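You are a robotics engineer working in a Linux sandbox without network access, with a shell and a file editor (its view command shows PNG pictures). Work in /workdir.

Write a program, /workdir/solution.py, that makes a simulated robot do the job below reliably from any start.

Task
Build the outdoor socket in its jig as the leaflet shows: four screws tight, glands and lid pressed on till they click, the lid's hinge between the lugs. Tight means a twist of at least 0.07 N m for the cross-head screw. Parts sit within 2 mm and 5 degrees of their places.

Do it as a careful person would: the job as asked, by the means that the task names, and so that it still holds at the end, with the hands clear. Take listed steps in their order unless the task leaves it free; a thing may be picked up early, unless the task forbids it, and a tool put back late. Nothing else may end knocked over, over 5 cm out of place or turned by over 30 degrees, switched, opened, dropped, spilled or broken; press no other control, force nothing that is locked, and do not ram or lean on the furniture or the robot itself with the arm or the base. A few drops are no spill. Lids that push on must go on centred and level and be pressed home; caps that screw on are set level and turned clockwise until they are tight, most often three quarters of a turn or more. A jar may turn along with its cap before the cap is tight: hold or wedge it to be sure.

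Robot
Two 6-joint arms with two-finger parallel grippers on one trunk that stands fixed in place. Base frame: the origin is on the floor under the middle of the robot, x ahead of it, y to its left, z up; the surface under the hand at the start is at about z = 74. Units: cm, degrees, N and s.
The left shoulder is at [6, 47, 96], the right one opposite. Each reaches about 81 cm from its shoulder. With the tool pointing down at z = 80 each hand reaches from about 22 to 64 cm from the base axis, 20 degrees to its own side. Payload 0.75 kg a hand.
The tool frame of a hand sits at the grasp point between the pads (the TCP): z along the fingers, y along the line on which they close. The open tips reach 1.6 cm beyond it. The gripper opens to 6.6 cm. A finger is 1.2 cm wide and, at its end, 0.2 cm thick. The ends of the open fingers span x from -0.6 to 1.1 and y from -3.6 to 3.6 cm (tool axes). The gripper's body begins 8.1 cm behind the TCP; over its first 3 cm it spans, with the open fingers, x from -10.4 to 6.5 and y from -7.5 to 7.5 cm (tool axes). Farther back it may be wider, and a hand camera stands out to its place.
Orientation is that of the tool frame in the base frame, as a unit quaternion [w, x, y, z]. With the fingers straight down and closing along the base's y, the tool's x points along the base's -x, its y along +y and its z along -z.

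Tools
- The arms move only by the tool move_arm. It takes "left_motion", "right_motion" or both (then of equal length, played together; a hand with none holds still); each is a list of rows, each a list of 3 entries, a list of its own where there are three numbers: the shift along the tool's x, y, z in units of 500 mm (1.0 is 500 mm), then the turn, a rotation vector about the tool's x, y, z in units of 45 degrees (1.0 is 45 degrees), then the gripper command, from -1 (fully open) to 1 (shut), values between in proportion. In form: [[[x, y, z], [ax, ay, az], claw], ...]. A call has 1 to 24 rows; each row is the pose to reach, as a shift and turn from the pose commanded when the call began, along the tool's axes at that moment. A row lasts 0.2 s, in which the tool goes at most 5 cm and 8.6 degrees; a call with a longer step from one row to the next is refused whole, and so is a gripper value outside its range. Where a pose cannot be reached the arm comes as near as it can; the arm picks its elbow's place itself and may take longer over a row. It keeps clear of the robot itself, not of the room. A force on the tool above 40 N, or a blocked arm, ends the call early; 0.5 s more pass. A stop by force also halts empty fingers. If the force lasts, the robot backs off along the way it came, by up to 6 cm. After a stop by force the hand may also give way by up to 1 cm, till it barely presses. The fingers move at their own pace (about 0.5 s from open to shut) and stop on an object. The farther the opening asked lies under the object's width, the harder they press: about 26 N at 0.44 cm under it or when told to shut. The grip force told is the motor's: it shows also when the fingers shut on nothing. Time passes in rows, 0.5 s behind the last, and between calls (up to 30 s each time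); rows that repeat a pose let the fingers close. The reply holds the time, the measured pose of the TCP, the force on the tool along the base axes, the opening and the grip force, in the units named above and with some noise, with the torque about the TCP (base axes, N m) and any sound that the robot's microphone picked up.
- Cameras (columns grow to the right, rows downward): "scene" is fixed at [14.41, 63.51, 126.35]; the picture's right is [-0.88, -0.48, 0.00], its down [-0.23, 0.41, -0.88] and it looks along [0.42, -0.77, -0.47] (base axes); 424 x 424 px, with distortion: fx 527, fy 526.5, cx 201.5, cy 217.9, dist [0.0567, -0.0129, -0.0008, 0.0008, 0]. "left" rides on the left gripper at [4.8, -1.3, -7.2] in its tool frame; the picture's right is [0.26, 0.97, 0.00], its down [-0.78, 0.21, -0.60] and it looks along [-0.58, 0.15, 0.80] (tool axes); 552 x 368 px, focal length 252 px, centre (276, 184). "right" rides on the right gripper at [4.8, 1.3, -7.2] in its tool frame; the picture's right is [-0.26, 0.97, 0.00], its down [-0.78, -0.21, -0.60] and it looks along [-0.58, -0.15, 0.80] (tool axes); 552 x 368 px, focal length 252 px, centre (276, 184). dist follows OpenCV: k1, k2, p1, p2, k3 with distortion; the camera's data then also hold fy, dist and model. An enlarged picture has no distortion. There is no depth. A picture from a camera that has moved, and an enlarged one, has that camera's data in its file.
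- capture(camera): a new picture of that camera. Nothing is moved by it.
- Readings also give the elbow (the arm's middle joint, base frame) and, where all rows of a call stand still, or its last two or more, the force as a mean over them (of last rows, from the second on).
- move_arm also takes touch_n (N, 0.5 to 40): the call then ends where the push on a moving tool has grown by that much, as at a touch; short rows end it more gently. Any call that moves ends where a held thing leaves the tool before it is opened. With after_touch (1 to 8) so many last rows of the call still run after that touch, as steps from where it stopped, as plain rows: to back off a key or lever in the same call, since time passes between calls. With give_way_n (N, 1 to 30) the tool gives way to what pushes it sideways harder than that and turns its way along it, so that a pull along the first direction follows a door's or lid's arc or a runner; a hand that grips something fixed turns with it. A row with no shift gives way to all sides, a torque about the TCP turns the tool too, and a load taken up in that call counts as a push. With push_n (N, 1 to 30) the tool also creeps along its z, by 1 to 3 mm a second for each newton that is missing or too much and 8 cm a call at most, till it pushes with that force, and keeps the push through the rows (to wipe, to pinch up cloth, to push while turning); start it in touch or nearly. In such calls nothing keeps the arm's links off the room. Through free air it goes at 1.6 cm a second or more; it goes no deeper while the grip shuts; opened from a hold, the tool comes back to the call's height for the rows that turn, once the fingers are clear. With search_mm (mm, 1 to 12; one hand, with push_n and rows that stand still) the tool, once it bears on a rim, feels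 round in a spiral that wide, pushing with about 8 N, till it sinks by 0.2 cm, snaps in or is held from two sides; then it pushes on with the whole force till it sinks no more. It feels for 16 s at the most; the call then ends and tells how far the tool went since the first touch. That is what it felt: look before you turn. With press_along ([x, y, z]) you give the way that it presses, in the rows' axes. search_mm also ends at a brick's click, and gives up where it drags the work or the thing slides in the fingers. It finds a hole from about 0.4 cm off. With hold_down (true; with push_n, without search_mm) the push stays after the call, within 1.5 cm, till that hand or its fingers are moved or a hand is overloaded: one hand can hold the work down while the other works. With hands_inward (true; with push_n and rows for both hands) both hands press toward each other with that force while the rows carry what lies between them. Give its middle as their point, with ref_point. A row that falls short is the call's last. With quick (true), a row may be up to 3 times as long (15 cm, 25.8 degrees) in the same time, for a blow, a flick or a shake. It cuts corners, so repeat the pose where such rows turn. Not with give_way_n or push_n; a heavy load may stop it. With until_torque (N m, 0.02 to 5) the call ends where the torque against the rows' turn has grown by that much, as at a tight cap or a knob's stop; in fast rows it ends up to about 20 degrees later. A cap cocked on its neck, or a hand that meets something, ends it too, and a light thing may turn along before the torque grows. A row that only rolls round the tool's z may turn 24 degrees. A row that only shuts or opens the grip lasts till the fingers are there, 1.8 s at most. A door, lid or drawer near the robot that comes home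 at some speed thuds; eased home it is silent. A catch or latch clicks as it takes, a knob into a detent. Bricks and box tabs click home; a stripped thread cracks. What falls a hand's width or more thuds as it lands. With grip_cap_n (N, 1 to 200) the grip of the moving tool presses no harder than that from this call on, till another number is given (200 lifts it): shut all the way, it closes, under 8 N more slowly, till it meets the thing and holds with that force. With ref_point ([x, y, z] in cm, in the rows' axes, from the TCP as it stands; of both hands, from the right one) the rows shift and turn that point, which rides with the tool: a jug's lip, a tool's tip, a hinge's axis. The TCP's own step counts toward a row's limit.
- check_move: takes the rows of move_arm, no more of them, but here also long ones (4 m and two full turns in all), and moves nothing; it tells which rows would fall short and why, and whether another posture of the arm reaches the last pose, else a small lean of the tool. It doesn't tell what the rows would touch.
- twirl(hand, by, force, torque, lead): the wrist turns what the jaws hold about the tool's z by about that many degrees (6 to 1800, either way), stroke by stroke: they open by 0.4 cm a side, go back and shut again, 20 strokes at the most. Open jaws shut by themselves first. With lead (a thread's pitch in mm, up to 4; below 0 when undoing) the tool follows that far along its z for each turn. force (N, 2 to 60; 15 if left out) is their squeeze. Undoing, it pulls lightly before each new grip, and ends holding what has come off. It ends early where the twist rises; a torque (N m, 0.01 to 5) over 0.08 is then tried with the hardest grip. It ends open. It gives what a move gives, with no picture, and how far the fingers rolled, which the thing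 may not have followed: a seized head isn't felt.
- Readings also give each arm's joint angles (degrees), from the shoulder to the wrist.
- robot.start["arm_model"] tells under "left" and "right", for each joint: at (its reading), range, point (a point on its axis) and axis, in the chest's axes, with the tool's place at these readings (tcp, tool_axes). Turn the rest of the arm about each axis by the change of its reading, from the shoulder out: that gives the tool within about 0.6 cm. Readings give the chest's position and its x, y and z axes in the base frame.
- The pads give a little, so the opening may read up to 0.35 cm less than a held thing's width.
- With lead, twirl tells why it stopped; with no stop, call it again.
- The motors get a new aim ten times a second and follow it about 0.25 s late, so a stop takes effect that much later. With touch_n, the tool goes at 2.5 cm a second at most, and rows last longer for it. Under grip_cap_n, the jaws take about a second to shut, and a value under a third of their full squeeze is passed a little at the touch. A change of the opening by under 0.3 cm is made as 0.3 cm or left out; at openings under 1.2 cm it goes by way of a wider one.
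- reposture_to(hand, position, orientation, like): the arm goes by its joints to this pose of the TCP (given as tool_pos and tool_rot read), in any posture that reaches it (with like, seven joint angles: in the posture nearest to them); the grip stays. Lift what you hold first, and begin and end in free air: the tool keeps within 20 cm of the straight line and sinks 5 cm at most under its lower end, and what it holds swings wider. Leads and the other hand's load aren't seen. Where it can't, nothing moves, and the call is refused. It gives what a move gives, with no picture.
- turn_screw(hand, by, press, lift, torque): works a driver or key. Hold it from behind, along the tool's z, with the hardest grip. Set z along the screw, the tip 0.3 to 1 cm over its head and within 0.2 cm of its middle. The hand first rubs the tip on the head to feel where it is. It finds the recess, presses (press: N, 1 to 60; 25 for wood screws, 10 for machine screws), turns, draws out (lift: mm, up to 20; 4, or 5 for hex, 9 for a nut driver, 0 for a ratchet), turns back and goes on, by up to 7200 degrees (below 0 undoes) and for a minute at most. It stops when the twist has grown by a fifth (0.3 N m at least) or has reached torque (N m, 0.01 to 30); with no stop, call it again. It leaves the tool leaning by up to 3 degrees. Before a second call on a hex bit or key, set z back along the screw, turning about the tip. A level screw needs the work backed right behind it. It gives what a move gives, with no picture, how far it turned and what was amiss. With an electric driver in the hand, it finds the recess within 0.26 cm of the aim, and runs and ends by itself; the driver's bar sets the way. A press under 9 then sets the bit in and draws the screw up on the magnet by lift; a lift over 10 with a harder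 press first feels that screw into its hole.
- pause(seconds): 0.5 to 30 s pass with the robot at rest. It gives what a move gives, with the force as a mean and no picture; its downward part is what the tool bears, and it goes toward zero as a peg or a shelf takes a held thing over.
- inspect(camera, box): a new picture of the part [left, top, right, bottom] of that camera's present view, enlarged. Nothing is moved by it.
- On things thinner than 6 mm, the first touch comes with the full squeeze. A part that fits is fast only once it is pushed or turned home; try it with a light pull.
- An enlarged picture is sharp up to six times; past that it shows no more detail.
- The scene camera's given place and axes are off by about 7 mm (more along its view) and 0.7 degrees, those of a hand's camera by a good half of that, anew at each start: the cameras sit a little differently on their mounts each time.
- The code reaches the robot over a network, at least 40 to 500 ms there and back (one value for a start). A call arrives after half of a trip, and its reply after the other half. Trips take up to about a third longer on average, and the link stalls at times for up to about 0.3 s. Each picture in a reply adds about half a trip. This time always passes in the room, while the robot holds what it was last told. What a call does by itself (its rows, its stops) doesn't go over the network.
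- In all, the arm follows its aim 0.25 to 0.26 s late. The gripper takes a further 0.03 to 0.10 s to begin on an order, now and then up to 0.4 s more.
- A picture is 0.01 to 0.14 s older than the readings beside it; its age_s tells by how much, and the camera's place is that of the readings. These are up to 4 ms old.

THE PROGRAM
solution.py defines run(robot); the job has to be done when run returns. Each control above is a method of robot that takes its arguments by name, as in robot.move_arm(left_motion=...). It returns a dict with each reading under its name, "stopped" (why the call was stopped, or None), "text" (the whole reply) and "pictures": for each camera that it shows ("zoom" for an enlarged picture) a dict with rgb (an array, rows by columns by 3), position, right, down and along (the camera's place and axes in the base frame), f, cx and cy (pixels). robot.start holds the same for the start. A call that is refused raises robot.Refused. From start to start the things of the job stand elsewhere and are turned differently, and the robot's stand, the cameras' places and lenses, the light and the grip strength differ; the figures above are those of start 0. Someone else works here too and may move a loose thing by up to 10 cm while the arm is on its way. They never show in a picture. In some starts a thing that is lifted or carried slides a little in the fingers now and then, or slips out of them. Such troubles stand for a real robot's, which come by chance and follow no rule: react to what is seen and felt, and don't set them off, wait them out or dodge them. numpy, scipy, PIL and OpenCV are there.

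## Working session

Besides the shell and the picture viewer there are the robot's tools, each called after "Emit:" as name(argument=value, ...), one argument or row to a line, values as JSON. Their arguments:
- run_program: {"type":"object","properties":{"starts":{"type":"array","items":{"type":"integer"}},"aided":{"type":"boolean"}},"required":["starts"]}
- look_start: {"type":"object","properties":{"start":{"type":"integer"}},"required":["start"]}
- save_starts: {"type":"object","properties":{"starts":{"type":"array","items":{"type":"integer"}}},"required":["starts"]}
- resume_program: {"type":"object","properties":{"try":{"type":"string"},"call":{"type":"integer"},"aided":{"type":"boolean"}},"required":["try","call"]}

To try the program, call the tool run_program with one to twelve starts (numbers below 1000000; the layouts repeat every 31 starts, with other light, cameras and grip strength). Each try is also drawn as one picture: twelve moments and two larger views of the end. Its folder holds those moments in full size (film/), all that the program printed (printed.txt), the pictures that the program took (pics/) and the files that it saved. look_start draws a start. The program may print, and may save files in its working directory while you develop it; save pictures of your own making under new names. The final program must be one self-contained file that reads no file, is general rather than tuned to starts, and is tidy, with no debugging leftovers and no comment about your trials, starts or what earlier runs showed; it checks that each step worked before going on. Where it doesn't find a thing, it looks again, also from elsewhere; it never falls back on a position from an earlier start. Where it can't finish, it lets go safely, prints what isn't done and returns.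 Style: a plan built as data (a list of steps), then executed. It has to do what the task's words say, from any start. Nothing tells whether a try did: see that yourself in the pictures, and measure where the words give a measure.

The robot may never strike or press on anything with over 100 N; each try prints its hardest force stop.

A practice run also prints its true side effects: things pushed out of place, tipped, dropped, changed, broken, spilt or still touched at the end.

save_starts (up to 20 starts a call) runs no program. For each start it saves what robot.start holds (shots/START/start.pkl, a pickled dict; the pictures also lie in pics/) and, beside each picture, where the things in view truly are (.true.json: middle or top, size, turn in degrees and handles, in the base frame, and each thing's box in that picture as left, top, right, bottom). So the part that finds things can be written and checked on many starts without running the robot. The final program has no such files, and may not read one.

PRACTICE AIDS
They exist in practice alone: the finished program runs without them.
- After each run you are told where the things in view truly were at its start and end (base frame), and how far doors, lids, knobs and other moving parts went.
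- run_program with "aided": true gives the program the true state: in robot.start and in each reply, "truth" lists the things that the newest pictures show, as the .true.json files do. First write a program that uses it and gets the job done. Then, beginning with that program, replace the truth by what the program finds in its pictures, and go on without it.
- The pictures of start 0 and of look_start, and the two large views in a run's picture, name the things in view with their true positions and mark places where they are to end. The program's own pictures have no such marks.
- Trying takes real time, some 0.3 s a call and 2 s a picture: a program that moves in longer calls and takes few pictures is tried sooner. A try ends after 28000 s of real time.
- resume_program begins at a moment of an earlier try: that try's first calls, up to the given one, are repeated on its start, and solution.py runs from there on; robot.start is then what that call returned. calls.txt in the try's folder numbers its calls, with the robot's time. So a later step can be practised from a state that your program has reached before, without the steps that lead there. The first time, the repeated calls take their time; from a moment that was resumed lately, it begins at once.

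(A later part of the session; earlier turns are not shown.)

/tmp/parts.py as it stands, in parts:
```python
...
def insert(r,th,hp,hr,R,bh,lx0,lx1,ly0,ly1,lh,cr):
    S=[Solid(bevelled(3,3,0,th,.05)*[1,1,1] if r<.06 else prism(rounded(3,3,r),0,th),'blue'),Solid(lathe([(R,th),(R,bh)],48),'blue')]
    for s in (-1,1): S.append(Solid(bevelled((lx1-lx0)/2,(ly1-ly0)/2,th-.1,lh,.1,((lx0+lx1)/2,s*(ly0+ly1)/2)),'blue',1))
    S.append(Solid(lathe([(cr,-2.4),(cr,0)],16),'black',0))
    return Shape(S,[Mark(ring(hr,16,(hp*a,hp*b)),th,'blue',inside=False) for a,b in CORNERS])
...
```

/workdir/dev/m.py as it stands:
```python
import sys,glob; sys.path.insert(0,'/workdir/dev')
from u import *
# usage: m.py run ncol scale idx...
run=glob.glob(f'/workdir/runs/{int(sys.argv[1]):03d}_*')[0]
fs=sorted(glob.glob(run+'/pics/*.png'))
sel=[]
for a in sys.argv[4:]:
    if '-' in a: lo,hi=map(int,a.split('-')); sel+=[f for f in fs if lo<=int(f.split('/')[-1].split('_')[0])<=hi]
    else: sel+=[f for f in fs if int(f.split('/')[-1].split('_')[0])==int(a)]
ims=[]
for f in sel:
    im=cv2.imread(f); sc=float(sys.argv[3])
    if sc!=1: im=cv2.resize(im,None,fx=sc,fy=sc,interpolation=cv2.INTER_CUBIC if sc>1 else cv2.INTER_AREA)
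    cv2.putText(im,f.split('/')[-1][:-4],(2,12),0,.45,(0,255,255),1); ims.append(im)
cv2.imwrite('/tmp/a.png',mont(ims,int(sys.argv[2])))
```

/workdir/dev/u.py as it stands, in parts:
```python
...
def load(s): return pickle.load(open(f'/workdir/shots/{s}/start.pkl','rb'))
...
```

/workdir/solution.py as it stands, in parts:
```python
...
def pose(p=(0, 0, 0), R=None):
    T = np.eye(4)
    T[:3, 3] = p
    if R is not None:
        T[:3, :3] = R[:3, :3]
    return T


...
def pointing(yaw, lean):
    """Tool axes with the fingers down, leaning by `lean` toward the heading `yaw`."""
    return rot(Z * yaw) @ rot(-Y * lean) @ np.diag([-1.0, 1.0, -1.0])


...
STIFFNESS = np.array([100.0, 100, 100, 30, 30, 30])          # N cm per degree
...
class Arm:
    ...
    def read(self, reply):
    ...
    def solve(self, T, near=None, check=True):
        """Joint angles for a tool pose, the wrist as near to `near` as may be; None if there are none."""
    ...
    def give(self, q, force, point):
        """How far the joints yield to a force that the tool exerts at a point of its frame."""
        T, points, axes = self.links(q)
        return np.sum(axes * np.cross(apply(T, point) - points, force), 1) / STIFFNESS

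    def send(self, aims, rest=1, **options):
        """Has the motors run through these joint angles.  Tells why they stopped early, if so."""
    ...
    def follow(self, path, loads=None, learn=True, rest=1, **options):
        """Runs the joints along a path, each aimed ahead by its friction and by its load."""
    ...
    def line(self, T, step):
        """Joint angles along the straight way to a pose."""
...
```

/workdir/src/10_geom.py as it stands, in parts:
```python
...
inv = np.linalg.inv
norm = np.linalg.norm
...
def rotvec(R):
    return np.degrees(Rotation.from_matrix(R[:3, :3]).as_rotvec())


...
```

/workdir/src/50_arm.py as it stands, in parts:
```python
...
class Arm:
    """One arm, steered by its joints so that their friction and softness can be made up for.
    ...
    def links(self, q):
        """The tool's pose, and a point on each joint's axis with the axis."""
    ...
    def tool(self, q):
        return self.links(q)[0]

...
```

```bash
cd /workdir; export OMP_NUM_THREADS=1 OPENBLAS_NUM_THREADS=1; cat > /tmp/a.py <<'E'
import sys; sys.path.insert(0,'/workdir/dev')
from lib import *
class Rb: pass
rb=Rb(); rb.start=load(0); A=Arm(rb,'right')
D=pickle.load(open(f'/workdir/runs/010_start0/log.pkl','rb'))
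np.set_printoptions(precision=2)
for i,(tag,q,aim,F,M,t) in enumerate(D):
    T=A.tool(q); C=A.tool(aim)
    if i%4==0 or tag not in('up','down'): print(tag[:5],T[:3,3],T[:3,3]-C[:3,3],rotvec(T@inv(C)),q[1]+q[2]+q[4]-aim[1]-aim[2]-aim[4])
print(rb.start['text'][:1500])
print({k:v for k,v in rb.start['pictures']['left'].items() if k!='rgb'})
E
python3 /tmp/a.py
```

```text
a [48.37 -6.99 92.46] [0.37 0.01 0.46] [ 0.03 -0.49 -0.11] -0.37120919165640487
up [48.13 -7.03 92.11] [ 0.35 -0.06  0.4 ] [ 0.31 -0.31 -0.36] -0.4245178555211879
up [47.9  -7.12 91.78] [ 0.35 -0.18  0.36] [ 0.29 -0.1  -0.33] -0.3587460346685276
up [47.59 -7.18 91.11] [ 0.27 -0.26 -0.02] [-0.38  0.2  -0.57] 0.4621446570723009
up [47.53 -7.01 91.06] [ 0.43 -0.12  0.21] [ 0.14 -0.2  -0.3 ] -0.2917793444166392
up [47.33 -6.98 90.85] [ 0.46 -0.11  0.29] [ 0.15 -0.34 -0.37] -0.3384096715210063
up [47.05 -6.99 90.52] [ 0.41 -0.14  0.24] [-0.06 -0.16 -0.5 ] -0.02418775804294171
wait [46.96 -6.97 90.38] [ 0.38 -0.12  0.17] [-0.01 -0.14 -0.48] -0.04704248152356172
wait [46.93 -6.93 90.3 ] [ 0.35 -0.08  0.09] [-0.03 -0.14 -0.37] -0.04180484792263428
wait [46.89 -6.93 90.25] [ 0.31 -0.08  0.04] [-0.03 -0.14 -0.37] -0.018171485618552197
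wait [46.86 -6.92 90.21] [ 0.28 -0.07  0.  ] [-0.03 -0.14 -0.37] 0.0014288074299741993
wait [46.84 -6.93 90.17] [ 0.26 -0.08 -0.04] [-0.14 -0.03 -0.4 ] 0.15420229910735372
wait [46.81 -6.92 90.14] [ 0.23 -0.07 -0.07] [-0.14 -0.03 -0.4 ] 0.17246790728860617
down [46.81 -6.91 90.13] [ 0.14 -0.06 -0.18] [-0.25  0.12 -0.32] 0.33122657658866217
down [46.91 -6.84 90.29] [-0.1   0.04 -0.45] [-0.62  0.6  -0.23] 0.9129359456853336
down [47.15 -6.7  90.54] [-0.2   0.22 -0.63] [-0.53  0.5  -0.03] 0.8252671411993049
down [47.44 -6.76 90.69] [-0.25  0.2  -0.91] [-1.    0.74  0.04] 1.3232611937055623
down [47.7  -6.81 90.99] [-0.33  0.19 -1.05] [-1.25  0.98  0.16] 1.6056853786333818
down [48.15 -6.86 91.3 ] [-0.21  0.19 -1.18] [-1.29  0.75 -0.03] 1.613228845490113
down [48.39 -6.85 91.57] [-0.3   0.26 -1.35] [-1.27  1.02  0.04] 1.740128525513498
down [48.75 -6.96 91.86] [-0.27  0.2  -1.5 ] [-1.36  1.38  0.08] 1.9197707866305933
down [49.07 -7.06 92.46] [-0.28  0.17 -1.35] [-1.18  1.31 -0.4 ] 1.9477032147950837
down [49.44 -7.1  92.88] [-0.23  0.2  -1.38] [-1.29  1.45 -0.24] 2.005228295385976
down [49.8  -7.01 93.39] [-0.2   0.36 -1.33] [-1.2   1.24  0.08] 1.7140463374209531
down [50.04 -7.11 94.07] [-0.27  0.33 -1.11] [-0.98  1.14 -0.03] 1.5617415970105952
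down [50.38 -7.22 94.37] [-0.25  0.31 -1.27] [-1.15  1.19 -0.01] 1.7158655618529082
froma [50.33 -7.56 94.26] [-0.38 -0.01 -1.49] [-1.44  1.67 -0.09] 2.1948779428230694
froma [50.49 -7.48 94.16] [-0.22  0.07 -1.59] [-1.26  1.46 -0.29] 2.027137691548049
froma [50.44 -7.64 94.32] [-0.27 -0.09 -1.43] [-1.4   1.34 -0.21] 2.0295790651247216
froma [50.35 -7.53 94.25] [-0.36  0.02 -1.5 ] [-1.29  1.35 -0.18] 2.004436531486789
froma [50.42 -7.41 94.31] [-0.29  0.14 -1.44] [-1.44  1.34 -0.1 ] 2.054484293024572
froma [50.71 -7.59 94.34] [ 0.   -0.04 -1.41] [-1.43  1.09 -0.11] 1.7863199907819052
fromb [51.13 -7.31 96.5 ] [0.42 0.24 0.75] [ 0.13 -0.34 -0.51] -0.2675818412327402
fromb [50.87 -7.52 96.15] [0.16 0.03 0.4 ] [-0.05 -0.09 -0.32] 0.016998023666346285
fromb [51.15 -7.38 96.28] [0.44 0.17 0.53] [ 0.14 -0.45 -0.15] -0.4772871875674838
fromb [51.2  -7.56 96.37] [ 0.49 -0.01  0.62] [ 0.21 -0.34 -0.37] -0.454671458655568
fromb [51.11 -7.72 96.5 ] [ 0.4  -0.17  0.75] [ 0.36 -0.56 -0.09] -0.8013387523602518
fromb [51.19 -7.74 96.39] [ 0.48 -0.19  0.64] [ 0.39 -0.45 -0.2 ] -0.7565184904039768
dithe [50.86 -7.56 95.6 ] [ 0.15 -0.01 -0.15] [-0.56  0.27 -0.22] 0.5847431601347637
dithe [50.93 -7.7  95.22] [ 0.22 -0.15 -0.53] [-0.68  0.38 -0.62] 0.9181074230286725
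dithe [50.76 -7.5  95.55] [ 0.05  0.05 -0.2 ] [-0.43  0.64 -0.66] 0.8976657144863935
dithe [50.88 -7.51 95.58] [ 0.17  0.04 -0.17] [-0.42  0.27 -0.3 ] 0.5162699906984045
dithe [50.89 -7.7  95.7 ] [ 0.18 -0.15 -0.05] [-0.27  0.38 -0.38] 0.4217285561240516
dithe [50.93 -7.6  95.01] [ 0.22 -0.05 -0.74] [-0.64  0.63 -0.36] 0.9045459819625989
press [36.36 -0.26 78.73] [ 0.36 -0.26  0.23] [-0.51 -0.09 -0.44] 0.4484381679795888
press [36.36 -0.22 78.19] [ 0.36 -0.22  0.19] [-0.55  0.02 -0.32] 0.47498299528355403
press [36.35 -0.18 77.75] [ 0.35 -0.18  0.25] [-0.53 -0.09 -0.33] 0.44083530936011783
press [36.36 -0.19 77.2 ] [ 0.36 -0.19  0.2 ] [-0.57  0.02 -0.21] 0.4603181573362036
press [36.35 -0.14 76.79] [ 0.35 -0.14  0.29] [-0.53 -0.09 -0.33] 0.44133614429944146
press [36.35 -0.15 76.22] [ 0.35 -0.15  0.22] [-0.55  0.02 -0.32] 0.4799984724408972
press [36.35 -0.19 75.7 ] [ 0.35 -0.19  0.2 ] [-0.55  0.02 -0.32] 0.4790012644946344
press [36.37 -0.18 75.59] [ 0.37 -0.18  0.59] [-0.67  0.   -0.34] 0.5534431629721368
press [36.39 -0.17 75.59] [ 0.39 -0.17  1.09] [-0.76 -0.13 -0.37] 0.5870825598116483
press [36.4  -0.16 75.59] [ 0.4  -0.16  1.59] [-0.72 -0.35 -0.37] 0.4848259771255101
press [36.24  0.2  75.61] [0. 0. 0.] [-0. -0.  0.] 7.105427357601002e-15
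clock: 0.0
left_tool_pos: [34.75, 5.82, 97.61]
left_tool_rot: [-0.007, 0.003, 1.0, 0.009]
left_wrist_force: [0.3, 0.6, 0.1]
left_moment: [-0.04, 0.0, 0.0]
left_grip_width: 6.61
left_finger_force: 0.1
left_joint angles: [55.0, 31.4, 0.0, 60.4, 0.1, 89.5, 54.7]
left_elbow: [17.8, 30.01, 118.47]
right_tool_pos: [34.01, -24.43, 107.76]
right_tool_rot: [-0.008, -0.001, 1.0, -0.007]
right_wrist_force: [0.4, -0.3, 0.1]
right_moment: [-0.01, 0.0, -0.02]
right_grip_width: 6.61
right_finger_force: 0.1
right_joint angles: [38.9, 0.9, 0.0, 85.6, 0.0, 94.7, 38.8]
right_elbow: [11.0, -43.01, 125.89]
chest position: [-0.01, -0.02, 95.99]
chest axes: [[1.0, 0.0004, 0.0], [-0.0004, 1.0, 0.0], [0.0, 0.0, 1.0]]
{'position': array([ 30.01,   4.41, 104.83]), 'right': array([-0.25,  0.97,  0.02]), 'down': array([0.79, 0.19, 0.59]), 'along': array([ 0.56,  0.16, -0.81]), 'f': 252.2, 'cx': 276.0, 'cy': 184.0, 'age_s': 0.022}
```

```bash
cd /workdir; ls runs/008_start0/pics/*.png | wc -l; ls runs/00[3-8]*/pics/*.png | sed 's/.*runs.//' | tr '\n' ' ' | sed 's/_start[0-9]*\/pics//g; s/.png//g'; python3 dev/m.py 7 5 0.5 1-99
```

```text
27
003/000_left 003/000_right 003/000_scene 004/000_left 004/000_right 004/000_scene 004/001_zoom 005/000_left 005/000_right 005/000_scene 005/003_left 005/004_zoom 005/005_zoom 005/006_zoom 005/007_zoom 005/008_zoom 005/009_zoom 005/011_zoom 005/012_zoom 005/013_zoom 006/000_left 006/000_right 006/000_scene 006/001_zoom 006/002_zoom 006/003_zoom 006/004_zoom 006/005_zoom 006/007_left 006/008_zoom 006/011_left 006/012_zoom 006/014_left 006/015_zoom 006/018_left 006/019_zoom 006/021_left 006/022_zoom 006/025_left 006/026_zoom 006/028_left 006/029_zoom 006/032_left 006/033_zoom 006/037_left 006/038_zoom 006/043_right 006/044_zoom 006/046_right 006/047_zoom 006/050_right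 006/051_zoom 006/053_right 006/054_zoom 006/057_right 006/058_zoom 007/000_left 007/000_right 007/000_scene 007/005_zoom 007/007_zoom 007/009_zoom 007/012_zoom 007/014_zoom 007/017_zoom 007/019_zoom 007/021_zoom 007/024_zoom 007/026_zoom 007/029_zoom 007/031_zoom 007/033_zoom 007/037_zoom 007/041_zoom 007/043_zoom 007/045_zoom 007/048_zoom 007/050_zoom 007/056_zoom 007/058_zoom 007/061_zoom 008/000_left 008/000_right 008/000_scene 008/003_zoom 008/006_zoom 008/008_zoom 008/010_zoom 008/013_zoom 008/015_zoom 008/017_zoom 008/020_zoom 008/025_zoom 008/031_zoom 008/036_zoom 008/040_zoom 008/046_zoom 008/052_zoom 008/057_zoom 008/061_zoom 008/067_zoom 008/073_zoom 008/077_zoom 008/082_zoom 008/091_zoom 008/093_zoom 008/095_zoom 008/098_zoom 008/000_left 008/000_right 008/000_scene 008/003_zoom 008/006_zoom 008/008_zoom 008/010_zoom 008/013_zoom 008/015_zoom 008/017_zoom 008/020_zoom 008/025_zoom 008/031_zoom 008/036_zoom 008/040_zoom 008/046_zoom 008/052_zoom 008/056_zoom 008/061_zoom 008/066_zoom 008/072_zoom 008/077_zoom 008/081_zoom 008/090_zoom 008/092_zoom 008/094_zoom 008/097_zoom 008/000_left 008/000_right 008/000_scene 008/003_zoom 008/006_zoom 008/008_zoom 008/010_zoom 008/013_zoom 008/015_zoom 008/017_zoom 008/020_zoom 008/025_zoom 008/031_zoom 008/036_zoom 008/040_zoom 008/046_zoom 008/052_zoom 008/057_zoom 008/061_zoom 008/067_zoom 008/073_zoom 008/077_zoom 008/082_zoom 008/091_zoom 008/093_zoom 008/095_zoom 008/098_zoom 
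```

View /tmp/a.png

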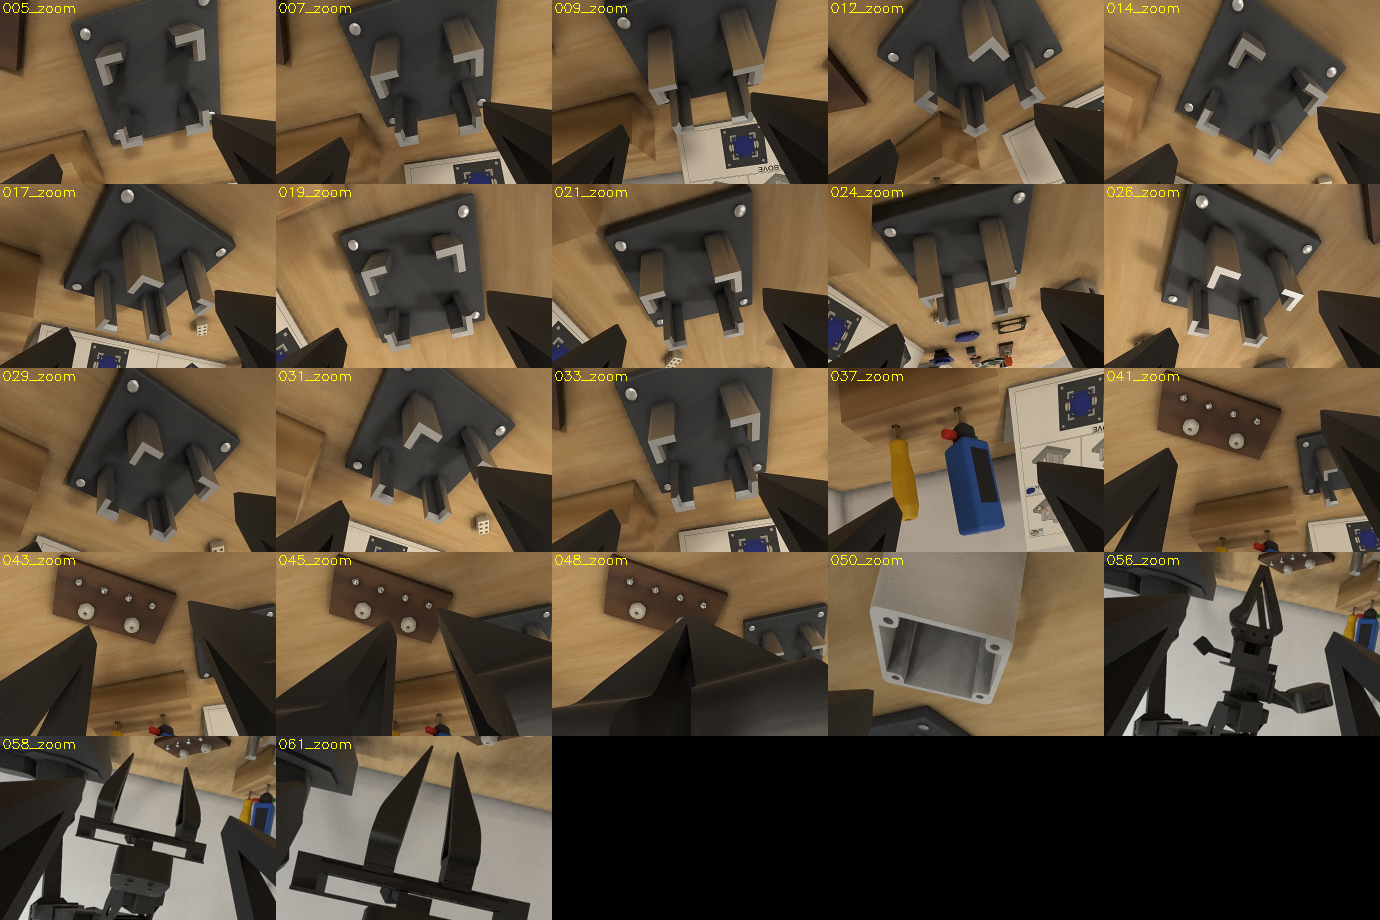

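```bash
cd /workdir; python3 dev/m.py 6 3 0.9 43 44 47 51 54 58; cp /tmp/a.png /tmp/b.png; python3 dev/m.py 7 1 2 37
```

```text
(no output)
```

View /tmp/b.png

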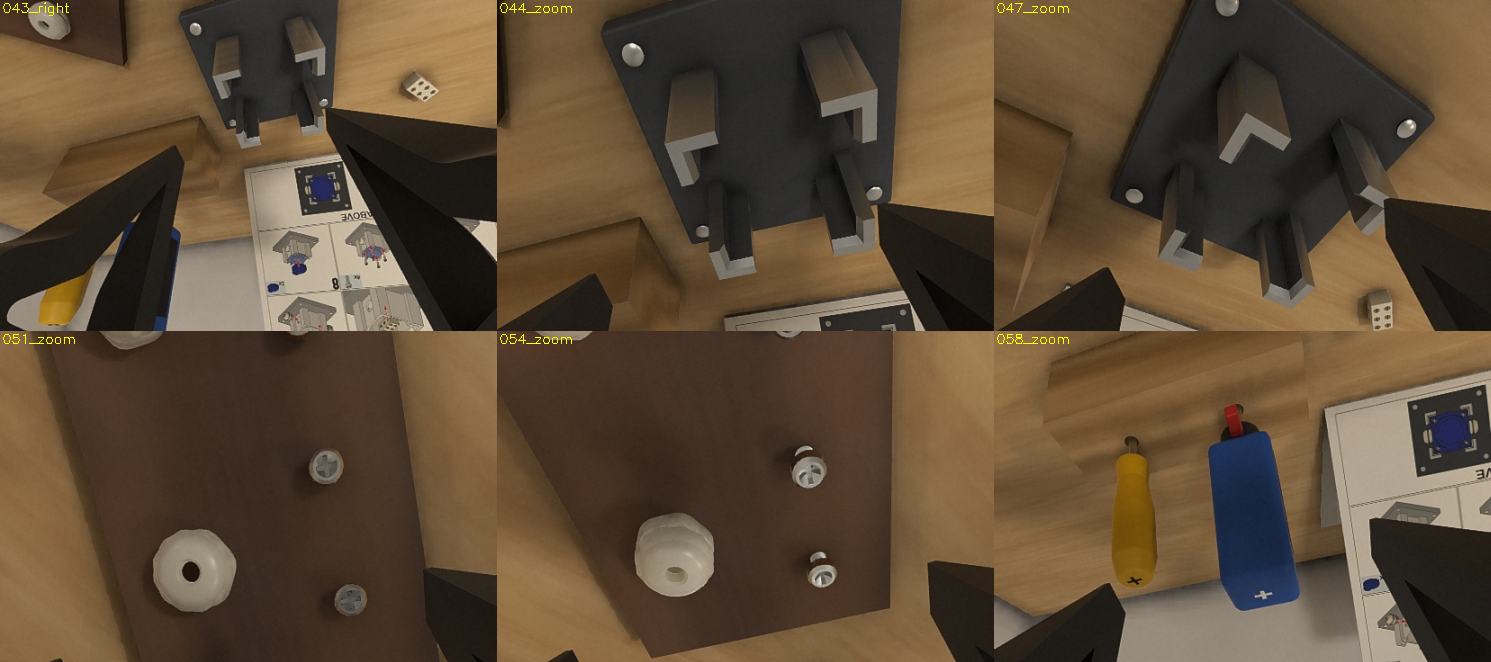

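View /tmp/a.png

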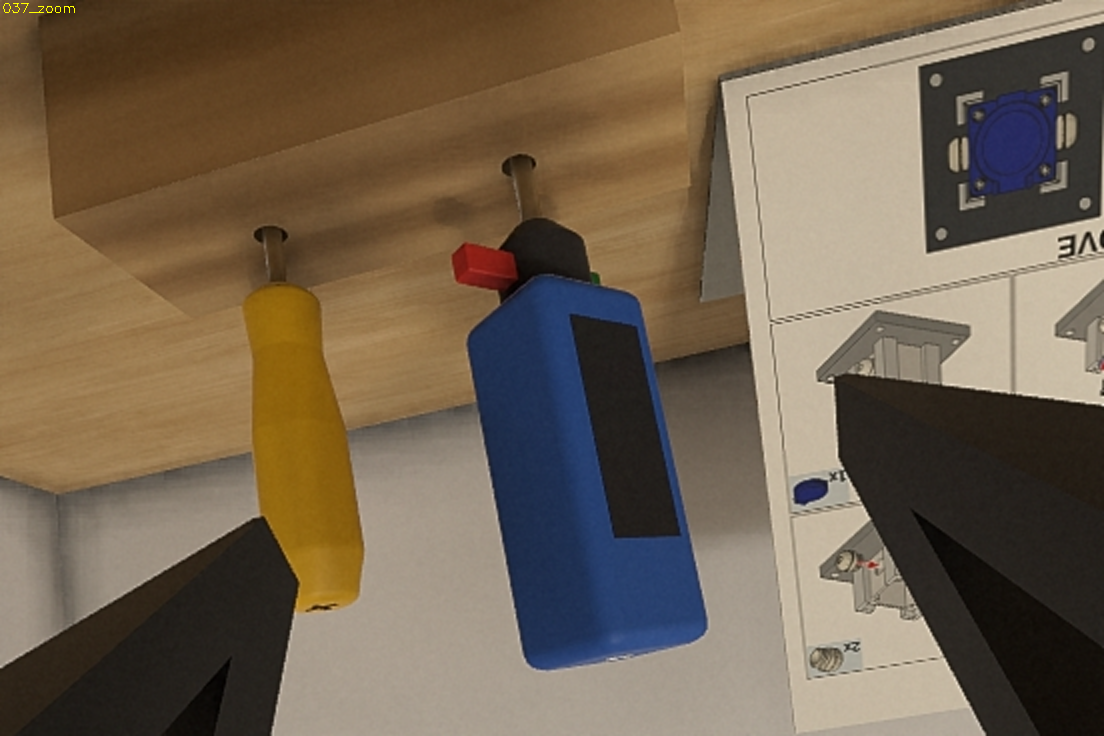

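```bash
cd /workdir; cat runs/007_start15/pics/037_zoom.json; cat > dev/e1.py <<'E'
np.set_printoptions(suppress=True,linewidth=200,precision=3)
def run(robot):
    L=Arm(robot,'left'); R=Arm(robot,'right'); D=[]
    def rec(tag): D.append((tag,R.T.copy(),R.aim.copy(),R.force.copy(),np.array(R.reply['right_joint angles']),R.reply['clock']))
    L.follow([L.solve(pose((30,28,104),pointing(-30,0)))])
    base=pose((48,-7,92),pointing(0,28))
    q=R.solve(base); R.send([q-3,q],rest=2); robot.pause(seconds=30); robot.pause(seconds=30); R.send([q]);rec('a')
    for j in range(5):
        e=np.eye(6)[j]
        for k in range(1,7): R.send([q+e*k*.5])
        q=q+e*3
        for k in range(24): q=q+e*.04; R.send([q]); rec(j)
    for k in range(6): R.send([q+a for a in np.linspace(3,0,16)],rest=2); rec('fromabove')
    for k in range(6): R.send([q-a for a in np.linspace(3,0,16)],rest=2); rec('frombelow')
    print(R.reply['text'])
    R.send([R.solve(pose((30,-30,90),pointing(30,20)))]);R.send([R.solve(pose((25,-35,77),pointing(30,20)))]); print(R.reply['text'])
    pickle.dump(D,open('log.pkl','wb'))
import pickle
E
cat src/[1-5]*.py dev/e1.py > solution.py
```

```text
{"position": [33.62, -26.46, 98.42], "right": [0.1878, 0.9675, 0.1696], "down": [0.1247, -0.1946, 0.9729], "along": [0.9743, -0.1616, -0.1572], "f": 432.4, "cx": 270.9, "cy": 297.1, "age_s": 0.115}
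```

Emit:
run_program(
  starts=[0],
)

```text
start 0: the program ran to its end; ended at 278 s after 169 calls; force stops 0; side effects: none; picture: runs/011_start0/film.png
truly, at the start (base frame, cm): large socket box middle [32.4, -10.4, 76.5], turned 174.0 degrees; terminal strip middle [47.1, 7.4, 74.7], turned 89.0 degrees; large gasket middle [38.7, 15.2, 75.4], turned -66.0 degrees; large socket insert middle [61.3, -7.1, 76.2], turned -1.0 degrees; large cable gland middle [45.4, -25.1, 75.5], turned 67.0 degrees; large cable gland middle [42.5, -31.7, 75.5], turned 67.0 degrees; cross-head screw middle [42.2, -21.8, 75.2], turned 67.0 degrees; cross-head screw middle [40.8, -25.1, 75.2], turned 67.0 degrees; cross-head screw middle [39.4, -28.4, 75.2], turned 67.0 degrees; cross-head screw middle [37.9, -31.7, 75.2], turned 67.0 degrees; large socket lid middle [54.3, 13.6, 74.6], turned -57.0 degrees; gasket rest middle [38.7, 15.2, 74.6], turned -66.0 degrees; electric cross screwdriver middle [60.5, -20.0, 89.9], turned -97.0 degrees; cross screwdriver middle [59.6, -28.3, 84.1], turned -97.0 degrees; screw stand middle [42.1, -27.7, 74.6], turned -113.0 degrees; way bar (green end pushed in: it drives in; red: o middle [60.0, -19.9, 84.8], slid to 0.5 (shut -0.5, open 0.5)
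truly, at the end (base frame, cm): large socket box middle [32.4, -10.4, 76.5], turned 174.0 degrees; terminal strip middle [47.1, 7.4, 74.7], turned 89.0 degrees; large gasket middle [38.7, 15.2, 75.4], turned -66.0 degrees; large socket insert middle [61.3, -7.1, 76.2], turned -1.0 degrees; large cable gland middle [45.4, -25.1, 75.5], turned 67.0 degrees; large cable gland middle [42.5, -31.7, 75.5], turned 67.0 degrees; cross-head screw middle [42.2, -21.8, 75.2], turned 67.0 degrees; cross-head screw middle [40.8, -25.1, 75.2], turned 67.0 degrees; cross-head screw middle [39.4, -28.4, 75.2], turned 67.0 degrees; cross-head screw middle [37.9, -31.7, 75.2], turned 67.0 degrees; large socket lid middle [54.3, 13.6, 74.6], turned -57.0 degrees; screw stand middle [42.1, -27.7, 74.6], turned -113.0 degrees; gasket rest middle [38.7, 15.2, 74.6], turned -66.0 degrees; cross screwdriver middle [59.6, -28.3, 84.1], turned -97.0 degrees; tool block middle [60.1, -24.2, 77.5], turned -97.0 degrees; spring clip middle [45.4, 47.8, 77.7], turned -90.0 degrees
truly, parts that move: way bar (green end pushed in: it drives in; red: o slides from -5 (shut) to 5 (open) mm: 5 at the start, 5 to 5 on the way, 5 at the end; electric cross screwdriver shaft turns from 0 (shut) to 360 (open) degrees: -0 at the start, -0 to -0 on the way, -0 at the end
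clock: 273.9
left_tool_pos: [29.72, 28.47, 104.07]
left_tool_rot: [0.004, 0.256, 0.967, -0.005]
left_wrist_force: [-0.6, 0.4, 0.6]
left_mean force: [-0.41, -0.17, -0.1]
left_moment: [0.02, 0.01, -0.03]
left_grip_width: 6.61
left_finger_force: 0.0
left_joint angles: [37.8, -11.2, 0.0, 106.1, 0.4, 84.6, 8.0]
left_elbow: [6.01, 47.03, 126.6]
right_tool_pos: [42.84, -6.57, 85.67]
right_tool_rot: [0.162, -0.023, 0.985, -0.056]
right_wrist_force: [-0.3, 0.9, 0.6]
right_mean force: [0.68, -0.13, 0.86]
right_moment: [-0.04, -0.01, 0.03]
right_grip_width: 6.61
right_finger_force: 0.1
right_joint angles: [54.4, 40.7, 0.0, 69.5, -20.8, 65.0, 59.8]
right_elbow: [20.0, -27.4, 114.89]
right joints allow a turn about the tool's z of: [110.0, -230.0]
chest position: [-0.01, -0.02, 95.99]
chest axes: [[1.0, 0.0, 0.0], [0.0, 1.0, 0.0], [0.0, 0.0, 1.0]]
clock: 277.6
left_tool_pos: [29.72, 28.47, 104.07]
left_tool_rot: [0.004, 0.256, 0.967, -0.005]
left_wrist_force: [-0.2, 1.0, -0.2]
left_moment: [0.01, -0.01, -0.06]
left_grip_width: 6.61
left_finger_force: 0.1
left_joint angles: [37.8, -11.2, 0.0, 106.1, 0.4, 84.6, 8.0]
left_elbow: [6.01, 47.03, 126.6]
right_tool_pos: [26.03, -33.09, 78.19]
right_tool_rot: [0.169, -0.257, 0.95, 0.057]
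right_wrist_force: [0.9, -0.2, 0.2]
right_moment: [-0.01, 0.04, -0.02]
right_grip_width: 6.61
right_finger_force: 0.1
right_joint angles: [35.2, 4.4, 0.0, 157.9, 10.8, -2.8, -6.0]
right_elbow: [12.7, -42.3, 125.51]
right hand out of reach, approached as far as the arm can: row 4 (row 4: the arm would meet the robot's body; short by 1.4 cm and 1.0 degrees)
right joints allow a turn about the tool's z of: [70.0, -20.0]
chest position: [-0.01, -0.02, 95.99]
chest axes: [[1.0, 0.0, 0.0], [0.0, 1.0, 0.0], [0.0, 0.0, 1.0]]
```

```bash
cd /workdir; export OMP_NUM_THREADS=1 OPENBLAS_NUM_THREADS=1; cat > /tmp/a.py <<'E'
import sys; sys.path.insert(0,'/workdir/dev')
from lib import *
class Rb: pass
rb=Rb(); rb.start=load(0); A=Arm(rb,'right')
D=pickle.load(open(f'/workdir/runs/011_start0/log.pkl','rb'))
np.set_printoptions(precision=2)
for j in range(5):
    d=[x for x in D if x[0]==j]
    T,pts,ax=A.links(d[0][2]); v=np.radians(np.cross(ax[j],T[:3,3]-pts[j]))
    P=np.array([x[1][:3,3]-d[0][1][:3,3] for x in d]); a=P@v/(v@v)
    print(j,np.diff(a),'off',norm(P-a[:,None]*v,axis=1).max().round(2))
    print('   ',np.array([x[4][[0,1,3,4,5][j]] for x in d]))
for x in D:
    if isinstance(x[0],str): print(x[0],x[1][:3,3]-A.tool(x[2])[:3,3],x[4])
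E
python3 /tmp/a.py
```

```text
0 [ 0.06  0.02  0.06  0.01  0.01  0.09  0.03  0.11  0.01  0.01  0.02  0.01  0.04  0.12  0.01 -0.01  0.01  0.02  0.11  0.01  0.1   0.01  0.01] off 0.21
    [53.5 53.6 53.6 53.7 53.7 53.7 53.8 53.8 53.8 53.8 53.8 53.9 53.9 53.9 54.  54.  54.  54.1 54.1 54.2 54.2 54.3 54.3 54.3]
1 [ 0.04  0.49 -0.01 -0.   -0.   -0.01 -0.01  0.02  0.01  0.02  0.01  0.01  0.09 -0.    0.02  0.01  0.02  0.01  0.02  0.02  0.11  0.11  0.01] off 0.21
    [39.2 39.3 39.8 39.8 39.8 39.8 39.8 39.8 39.8 39.8 39.8 39.9 39.9 40.  40.  40.  40.  40.  40.  40.  40.1 40.2 40.3 40.3]
2 [ 0.06  0.06  0.03  0.52 -0.01 -0.01 -0.05  0.02  0.   -0.06  0.03  0.02  0.28  0.03  0.06  0.02  0.02  0.01  0.03  0.01  0.02  0.01  0.1 ] off 0.22
    [69.5 69.5 69.5 69.6 69.5 69.5 69.5 69.5 69.5 69.5 69.5 69.5 69.5 69.9 69.9 69.9 70.  70.  70.  70.  70.1 70.1 70.1 70.1]
3 [ 0.   -0.01  0.01  0.01 -0.05  0.01  0.03  0.61  0.01  0.01 -0.03  0.01 -0.   -0.01  0.01  0.01 -0.01  0.01  0.    0.01  0.01  0.64 -0.03] off 0.12
    [-21.6 -21.6 -21.6 -21.6 -21.6 -21.6 -21.5 -21.5 -21.  -21.  -21.  -21.  -21.  -21.  -21.  -21.  -21.  -21.  -21.  -21.  -21.  -21.  -20.4 -20.4]
4 [-0.03 -0.08  0.03 -0.05  0.04  0.04  0.04  0.01  0.48 -0.03 -0.04 -0.03 -0.18  0.01  0.03  0.    0.07  0.04  0.61  0.26 -0.05 -0.04 -0.03] off 0.24
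    [64.5 64.5 64.4 64.4 64.3 64.3 64.3 64.3 64.3 64.7 64.7 64.7 64.7 64.6 64.6 64.6 64.6 64.4 64.4 65.  65.2 65.2 65.2 65.2]
a [ 0.08 -0.06 -0.23] [ 50.8  36.6   0.   67.2 -25.   60.6  60.2]
fromabove [-0.42  0.18 -1.45] [ 55.2  42.3   0.   70.1 -20.6  65.4  60. ]
fromabove [-0.44  0.21 -1.46] [ 55.1  42.3   0.   70.1 -20.2  65.4  60.3]
fromabove [-0.22  0.21 -1.36] [ 55.   42.5   0.   69.6 -20.3  65.6  60.1]
fromabove [-0.41  0.1  -1.54] [ 55.1  42.3   0.   70.5 -20.4  65.1  60.4]
fromabove [-0.32  0.27 -1.36] [ 55.1  42.2   0.   70.1 -20.3  65.1  60.3]
fromabove [-0.32  0.2  -1.28] [ 55.1  42.2   0.   70.  -20.2  65.5  60.1]
frombelow [0.72 0.31 0.42] [ 54.3  40.8   0.   69.3 -20.5  65.1  59.7]
frombelow [0.62 0.44 0.43] [ 54.4  40.8   0.   69.2 -20.4  65.1  59.6]
frombelow [0.6  0.37 0.38] [ 54.5  40.9   0.   69.2 -20.8  65.2  59.8]
frombelow [0.61 0.33 0.28] [ 54.4  41.    0.   69.2 -20.6  65.3  59.6]
frombelow [0.58 0.26 0.25] [ 54.3  40.9   0.   69.5 -20.4  65.1  59.8]
frombelow [0.66 0.3  0.41] [ 54.4  40.7   0.   69.5 -20.8  65.   59.8]
```

```bash
cd /workdir; cat > dev/e1.py <<'E'
np.set_printoptions(suppress=True,linewidth=200,precision=2)
def run(robot):
    L=Arm(robot,'left'); R=Arm(robot,'right'); D=[]
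    def rec(tag): D.append((tag,R.T.copy(),R.aim.copy(),R.force.copy(),np.array(R.reply['right_joint angles']),R.reply['clock']))
    L.follow([L.solve(pose((30,28,104),pointing(-30,0)))])
    base=pose((48,-7,92),pointing(0,28))
    q=R.solve(base); R.send([q-3,q],rest=2); e=np.eye(6)
    def rp(q):
        T=R.tool(q); x,y,z,w=Rotation.from_matrix(T[:3,:3]).as_quat()
        r=robot.reposture_to(hand='right',position=T[:3,3].tolist(),orientation=[w,x,y,z],like=[q[0],q[1]+78.69,0,q[2]+11.31,q[3],q[4],q[5]]); R.read(r); R.aim=q.copy()
    N=6
    for k in range(N): R.send([q-3]*4+[q],rest=3); rec('B')
    for k in range(N): R.send([q-a for a in np.linspace(3,0,12)]+[q+e[5]*s for s in (1.5,-1.5,1.5,-1.5,1.5,-1.5,0)],rest=2); rec('C')
    for k in range(N): R.send([q-a*(1+6*e[5]) for a in np.linspace(3,0,12)],rest=2); rec('D')
    for k in range(N): R.send([q-a for a in np.linspace(3,0,12)]+[q-e[1]*s for s in (.8,0,.8,0,.8,0)],rest=2); rec('F')
    for k in range(N): R.send([q-a for a in np.linspace(3,0,12)]+[q-s for s in (.5,0,.5,0,.5,0)],rest=2); rec('G')
    for k in range(N):
        R.send([q-3]*2); t=R.reply['clock']; rp(q); rec('E'); print(R.reply['clock']-t)
    for k in range(16): q=q+.04; rp(q); rec('Er')
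    print(R.reply['text'][-500:])
    pickle.dump(D,open('log.pkl','wb'))
import pickle
E
cat src/[1-5]*.py dev/e1.py > solution.py
```

```text
(no output)
```

Emit:
run_program(
  starts=[0],
)

```text
start 0: the program ran to its end; ended at 163 s after 66 calls; force stops 0; side effects: none; picture: runs/012_start0/film.png
truly, at the start (base frame, cm): large socket box middle [32.4, -10.4, 76.5], turned 174.0 degrees; terminal strip middle [47.1, 7.4, 74.7], turned 89.0 degrees; large gasket middle [38.7, 15.2, 75.4], turned -66.0 degrees; large socket insert middle [61.3, -7.1, 76.2], turned -1.0 degrees; large cable gland middle [45.4, -25.1, 75.5], turned 67.0 degrees; large cable gland middle [42.5, -31.7, 75.5], turned 67.0 degrees; cross-head screw middle [42.2, -21.8, 75.2], turned 67.0 degrees; cross-head screw middle [40.8, -25.1, 75.2], turned 67.0 degrees; cross-head screw middle [39.4, -28.4, 75.2], turned 67.0 degrees; cross-head screw middle [37.9, -31.7, 75.2], turned 67.0 degrees; large socket lid middle [54.3, 13.6, 74.6], turned -57.0 degrees; gasket rest middle [38.7, 15.2, 74.6], turned -66.0 degrees; electric cross screwdriver middle [60.5, -20.0, 89.9], turned -97.0 degrees; cross screwdriver middle [59.6, -28.3, 84.1], turned -97.0 degrees; screw stand middle [42.1, -27.7, 74.6], turned -113.0 degrees; way bar (green end pushed in: it drives in; red: o middle [60.0, -19.9, 84.8], slid to 0.5 (shut -0.5, open 0.5)
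truly, at the end (base frame, cm): large socket box middle [32.4, -10.4, 76.5], turned 174.0 degrees; terminal strip middle [47.1, 7.4, 74.7], turned 89.0 degrees; large gasket middle [38.7, 15.2, 75.4], turned -66.0 degrees; large socket insert middle [61.3, -7.1, 76.2], turned -1.0 degrees; large cable gland middle [45.4, -25.1, 75.5], turned 67.0 degrees; large cable gland middle [42.5, -31.7, 75.5], turned 67.0 degrees; cross-head screw middle [40.8, -25.1, 75.2], turned 67.0 degrees; cross-head screw middle [39.4, -28.4, 75.2], turned 67.0 degrees; large socket lid middle [54.3, 13.6, 74.6], turned -57.0 degrees; electric cross screwdriver middle [60.5, -20.0, 89.9], turned -97.0 degrees; electric cross screwdriver shaft middle [60.6, -20.0, 79.5], turned to -0.0 degrees (shut 0.0, open 360.0); cross screwdriver middle [59.6, -28.3, 84.1], turned -97.0 degrees; tool block middle [60.1, -24.2, 77.5], turned -97.0 degrees; screw stand middle [42.1, -27.7, 74.6], turned -113.0 degrees; gasket rest middle [38.7, 15.2, 74.6], turned -66.0 degrees; outdoor socket leaflet middle [79.2, -4.0, 87.3], turned -84.0 degrees
truly, parts that move: way bar (green end pushed in: it drives in; red: o slides from -5 (shut) to 5 (open) mm: 5 at the start, 5 to 5 on the way, 5 at the end; electric cross screwdriver shaft turns from 0 (shut) to 360 (open) degrees: -0 at the start, -0 to -0 on the way, -0 at the end
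1.0
0.9000000000000057
0.9000000000000057
0.8999999999999773
0.9000000000000057
0.9000000000000057
.0
left_joint angles: [37.8, -11.2, 0.0, 106.1, 0.4, 84.6, 8.0]
left_elbow: [6.02, 47.0, 126.59]
right_tool_pos: [47.04, -7.45, 89.83]
right_tool_rot: [0.22, -0.001, 0.975, -0.019]
right_wrist_force: [-1.2, -1.9, -0.4]
right_moment: [0.02, 0.01, 0.01]
right_grip_width: 6.61
right_finger_force: 0.1
right_joint angles: [51.1, 37.4, 0.0, 68.8, -24.0, 61.2, 60.4]
right_elbow: [20.42, -29.09, 116.21]
chest position: [-0.01, -0.02, 95.99]
chest axes: [[1.0, 0.0, 0.0], [0.0, 1.0, 0.0], [0.0, 0.0, 1.0]]
```

```bash
cd /workdir; export OMP_NUM_THREADS=1 OPENBLAS_NUM_THREADS=1; cat > /tmp/a.py <<'E'
import sys; sys.path.insert(0,'/workdir/dev')
from lib import *
class Rb: pass
rb=Rb(); rb.start=load(0); A=Arm(rb,'right')
D=pickle.load(open(f'/workdir/runs/012_start0/log.pkl','rb'))
np.set_printoptions(precision=2)
for x in D:
    if isinstance(x[0],str): print(x[0],x[1][:3,3]-A.tool(x[2])[:3,3],x[4][[0,1,3,4,5,6]]-(0,78.69,11.31,0,0,0)-x[2])
E
python3 /tmp/a.py
```

```text
B [0.35 0.12 0.47] [-0.11  0.08 -0.84 -0.31  0.18 -0.3 ]
B [ 0.25 -0.04  0.42] [-0.21  0.08 -0.84  0.19  0.58 -0.3 ]
B [ 0.19 -0.05  0.38] [-0.11 -0.22 -0.24 -0.31  0.08  0.  ]
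B [ 0.13 -0.    0.45] [-0.01 -0.42  0.16 -0.41 -0.32 -0.1 ]
B [0.23 0.17 0.54] [-0.01  0.18 -1.04 -0.31  0.48 -0.2 ]
B [0.25 0.04 0.48] [-0.11  0.08 -0.74 -0.01  0.28 -0.3 ]
C [ 0.26 -0.17  0.18] [-0.31  0.18 -0.54 -0.11  0.38 -0.5 ]
C [ 0.32 -0.08  0.13] [-0.31  0.38 -0.84  0.09  0.48 -0.2 ]
C [ 0.27 -0.17  0.21] [-0.31  0.18 -0.64  0.09  0.58 -0.5 ]
C [ 0.25 -0.21  0.1 ] [-0.31  0.18 -0.54  0.09  0.58 -0.5 ]
C [ 0.22 -0.05  0.16] [-0.21  0.28 -0.64  0.19  0.38 -0.6 ]
C [ 0.3  -0.18  0.19] [-0.21  0.18 -0.54 -0.21  0.38 -0.2 ]
D [ 0.39 -0.05  0.53] [-0.31 -0.02 -0.84 -0.01  0.28 -0.2 ]
D [ 0.52 -0.17  0.49] [-0.51 -0.12 -0.64 -0.01  0.08 -0.6 ]
D [ 0.48 -0.2   0.49] [-0.51 -0.12 -0.54 -0.11  0.08 -0.6 ]
D [ 0.33 -0.06  0.33] [-0.21  0.08 -0.54 -0.31  0.18 -0.1 ]
D [ 0.4  -0.08  0.59] [-0.31 -0.12 -0.74  0.09  0.28 -0.4 ]
D [ 0.4  -0.05  0.51] [-0.31 -0.12 -0.64 -0.11  0.08 -0.6 ]
F [ 0.34 -0.16  0.35] [-0.31 -0.12 -0.44 -0.01  0.08  0.1 ]
F [ 0.28 -0.04  0.47] [-0.21 -0.02 -0.64 -0.11  0.08 -0.1 ]
F [ 0.32 -0.16  0.22] [-0.31  0.08 -0.44 -0.21  0.18  0.1 ]
F [ 0.43 -0.21  0.41] [-0.41 -0.02 -0.64 -0.01  0.28 -0.3 ]
F [ 0.21 -0.22  0.15] [-0.31  0.08 -0.34 -0.01  0.38  0.  ]
F [ 0.31 -0.23  0.32] [-0.31 -0.12 -0.24 -0.11  0.08 -0.2 ]
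G [ 0.46 -0.09  0.47] [-0.41  0.08 -0.84  0.19  0.18 -0.4 ]
G [ 0.46 -0.18  0.32] [-0.41 -0.02 -0.34 -0.11 -0.12 -0.2 ]
G [ 0.39 -0.21  0.28] [-0.41  0.18 -0.84  0.09  0.58 -0.5 ]
G [ 0.49 -0.18  0.5 ] [-0.41  0.08 -0.84 -0.11  0.38 -0.1 ]
G [ 0.36 -0.24  0.13] [-0.41  0.08 -0.34  0.09  0.08 -0.1 ]
G [ 0.34 -0.16  0.18] [-0.31  0.08 -0.34 -0.11  0.08  0.  ]
E [ 0.08 -0.02 -0.53] [-0.11  0.58 -0.04  0.19 -0.22 -0.6 ]
E [ 0.02 -0.04 -0.57] [-0.01  0.58  0.06 -0.21 -0.22 -0.3 ]
E [ 0.03 -0.06 -0.5 ] [-0.11  0.58 -0.14  0.19  0.08 -0.4 ]
E [ 0.05 -0.07 -0.52] [-0.11  0.68 -0.14 -0.01  0.08 -0.5 ]
E [-0.02 -0.07 -0.51] [-0.11  0.48  0.16  0.09 -0.22 -0.4 ]
E [ 0.02 -0.1  -0.5 ] [-0.11  0.38  0.26  0.09 -0.22 -0.3 ]
Er [-0.07 -0.23 -0.74] [-0.15  0.44  0.52  0.05 -0.26 -0.24]
Er [-0.05 -0.27 -0.76] [-0.19  0.4   0.68  0.01 -0.4  -0.18]
Er [-0.16 -0.34 -1.04] [-0.23  0.66  0.64  0.47 -0.04 -0.22]
Er [-0.11 -0.35 -0.98] [-0.27  0.62  0.6   0.43 -0.08 -0.26]
Er [-0.06 -0.36 -0.92] [-0.31  0.58  0.56  0.39 -0.12 -0.3 ]
Er [-0.02 -0.42 -0.94] [-0.35  0.64  0.52  0.15  0.04 -0.14]
Er [ 0.03 -0.45 -0.89] [-0.39  0.6   0.48  0.11  0.   -0.08]
Er [ 0.03 -0.4  -0.88] [-0.33  0.66  0.44 -0.03 -0.04 -0.02]
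Er [ 0.09 -0.4  -0.91] [-0.27  0.62  0.6  -0.17 -0.28  0.14]
Er [-0.07 -0.41 -0.94] [-0.31  0.58  0.56  0.39  0.08 -0.3 ]
Er [-0.04 -0.43 -0.94] [-0.35  0.64  0.52  0.35  0.04 -0.34]
Er [ 0.03 -0.41 -0.88] [-0.39  0.6   0.48  0.31 -0.1  -0.38]
Er [ 0.08 -0.39 -0.82] [-0.43  0.56  0.44  0.27 -0.24 -0.42]
Er [ 0.12 -0.41 -0.83] [-0.47  0.52  0.6   0.23 -0.38 -0.46]
Er [-0.02 -0.64 -1.1 ] [-0.41  0.78  0.56  0.19  0.38 -0.4 ]
Er [-0.06 -0.56 -1.02] [-0.35  0.74  0.52  0.15  0.34 -0.44]
```

```bash
cd /workdir; cat > dev/e1.py <<'E'
np.set_printoptions(suppress=True,linewidth=200,precision=2)
def run(robot):
    L=Arm(robot,'left'); R=Arm(robot,'right'); D=[]
    def rec(tag): D.append((tag,R.T.copy(),R.aim.copy(),np.array(R.reply.get('right_mean force',R.force)),np.array(R.reply['right_joint angles']),np.array(R.reply['right_moment'])))
    L.follow([L.solve(pose((30,28,104),pointing(-30,0)))])
    STIFFNESS[:]=[150,500,400,150,200,30]
    rng=np.random.default_rng(1)
    for P,o in (((38,0),pointing(20,20)),((52,-17),pointing(-20,20))):
      T=pose((*P,90),o); R.follow([R.solve(T)],rest=2)
      R.claw=1; R.follow(R.line(pose((*P,78),o),2),rest=3,learn=False)
      R.follow(R.line(pose((*P,74.7),o),.3),rest=3,learn=False); q=R.q.copy(); print(R.T[:3,3],R.force)
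      for k in range(45):
        f=rng.uniform(8,24); F=np.r_[rng.uniform(-.5,.5,2),-1]*f
        s=R.send([q-R.bias+R.give(q,F,(0.4,0,1.6))],rest=3); rec('press')
        if k%5==0: print(F,R.T[:3,3],R.force,s)
      R.follow(R.line(pose((*P,90),o),2),learn=False)
    pickle.dump(D,open('log.pkl','wb'))
import pickle
E
cat src/[1-5]*.py dev/e1.py > solution.py
```

```text
(no output)
```

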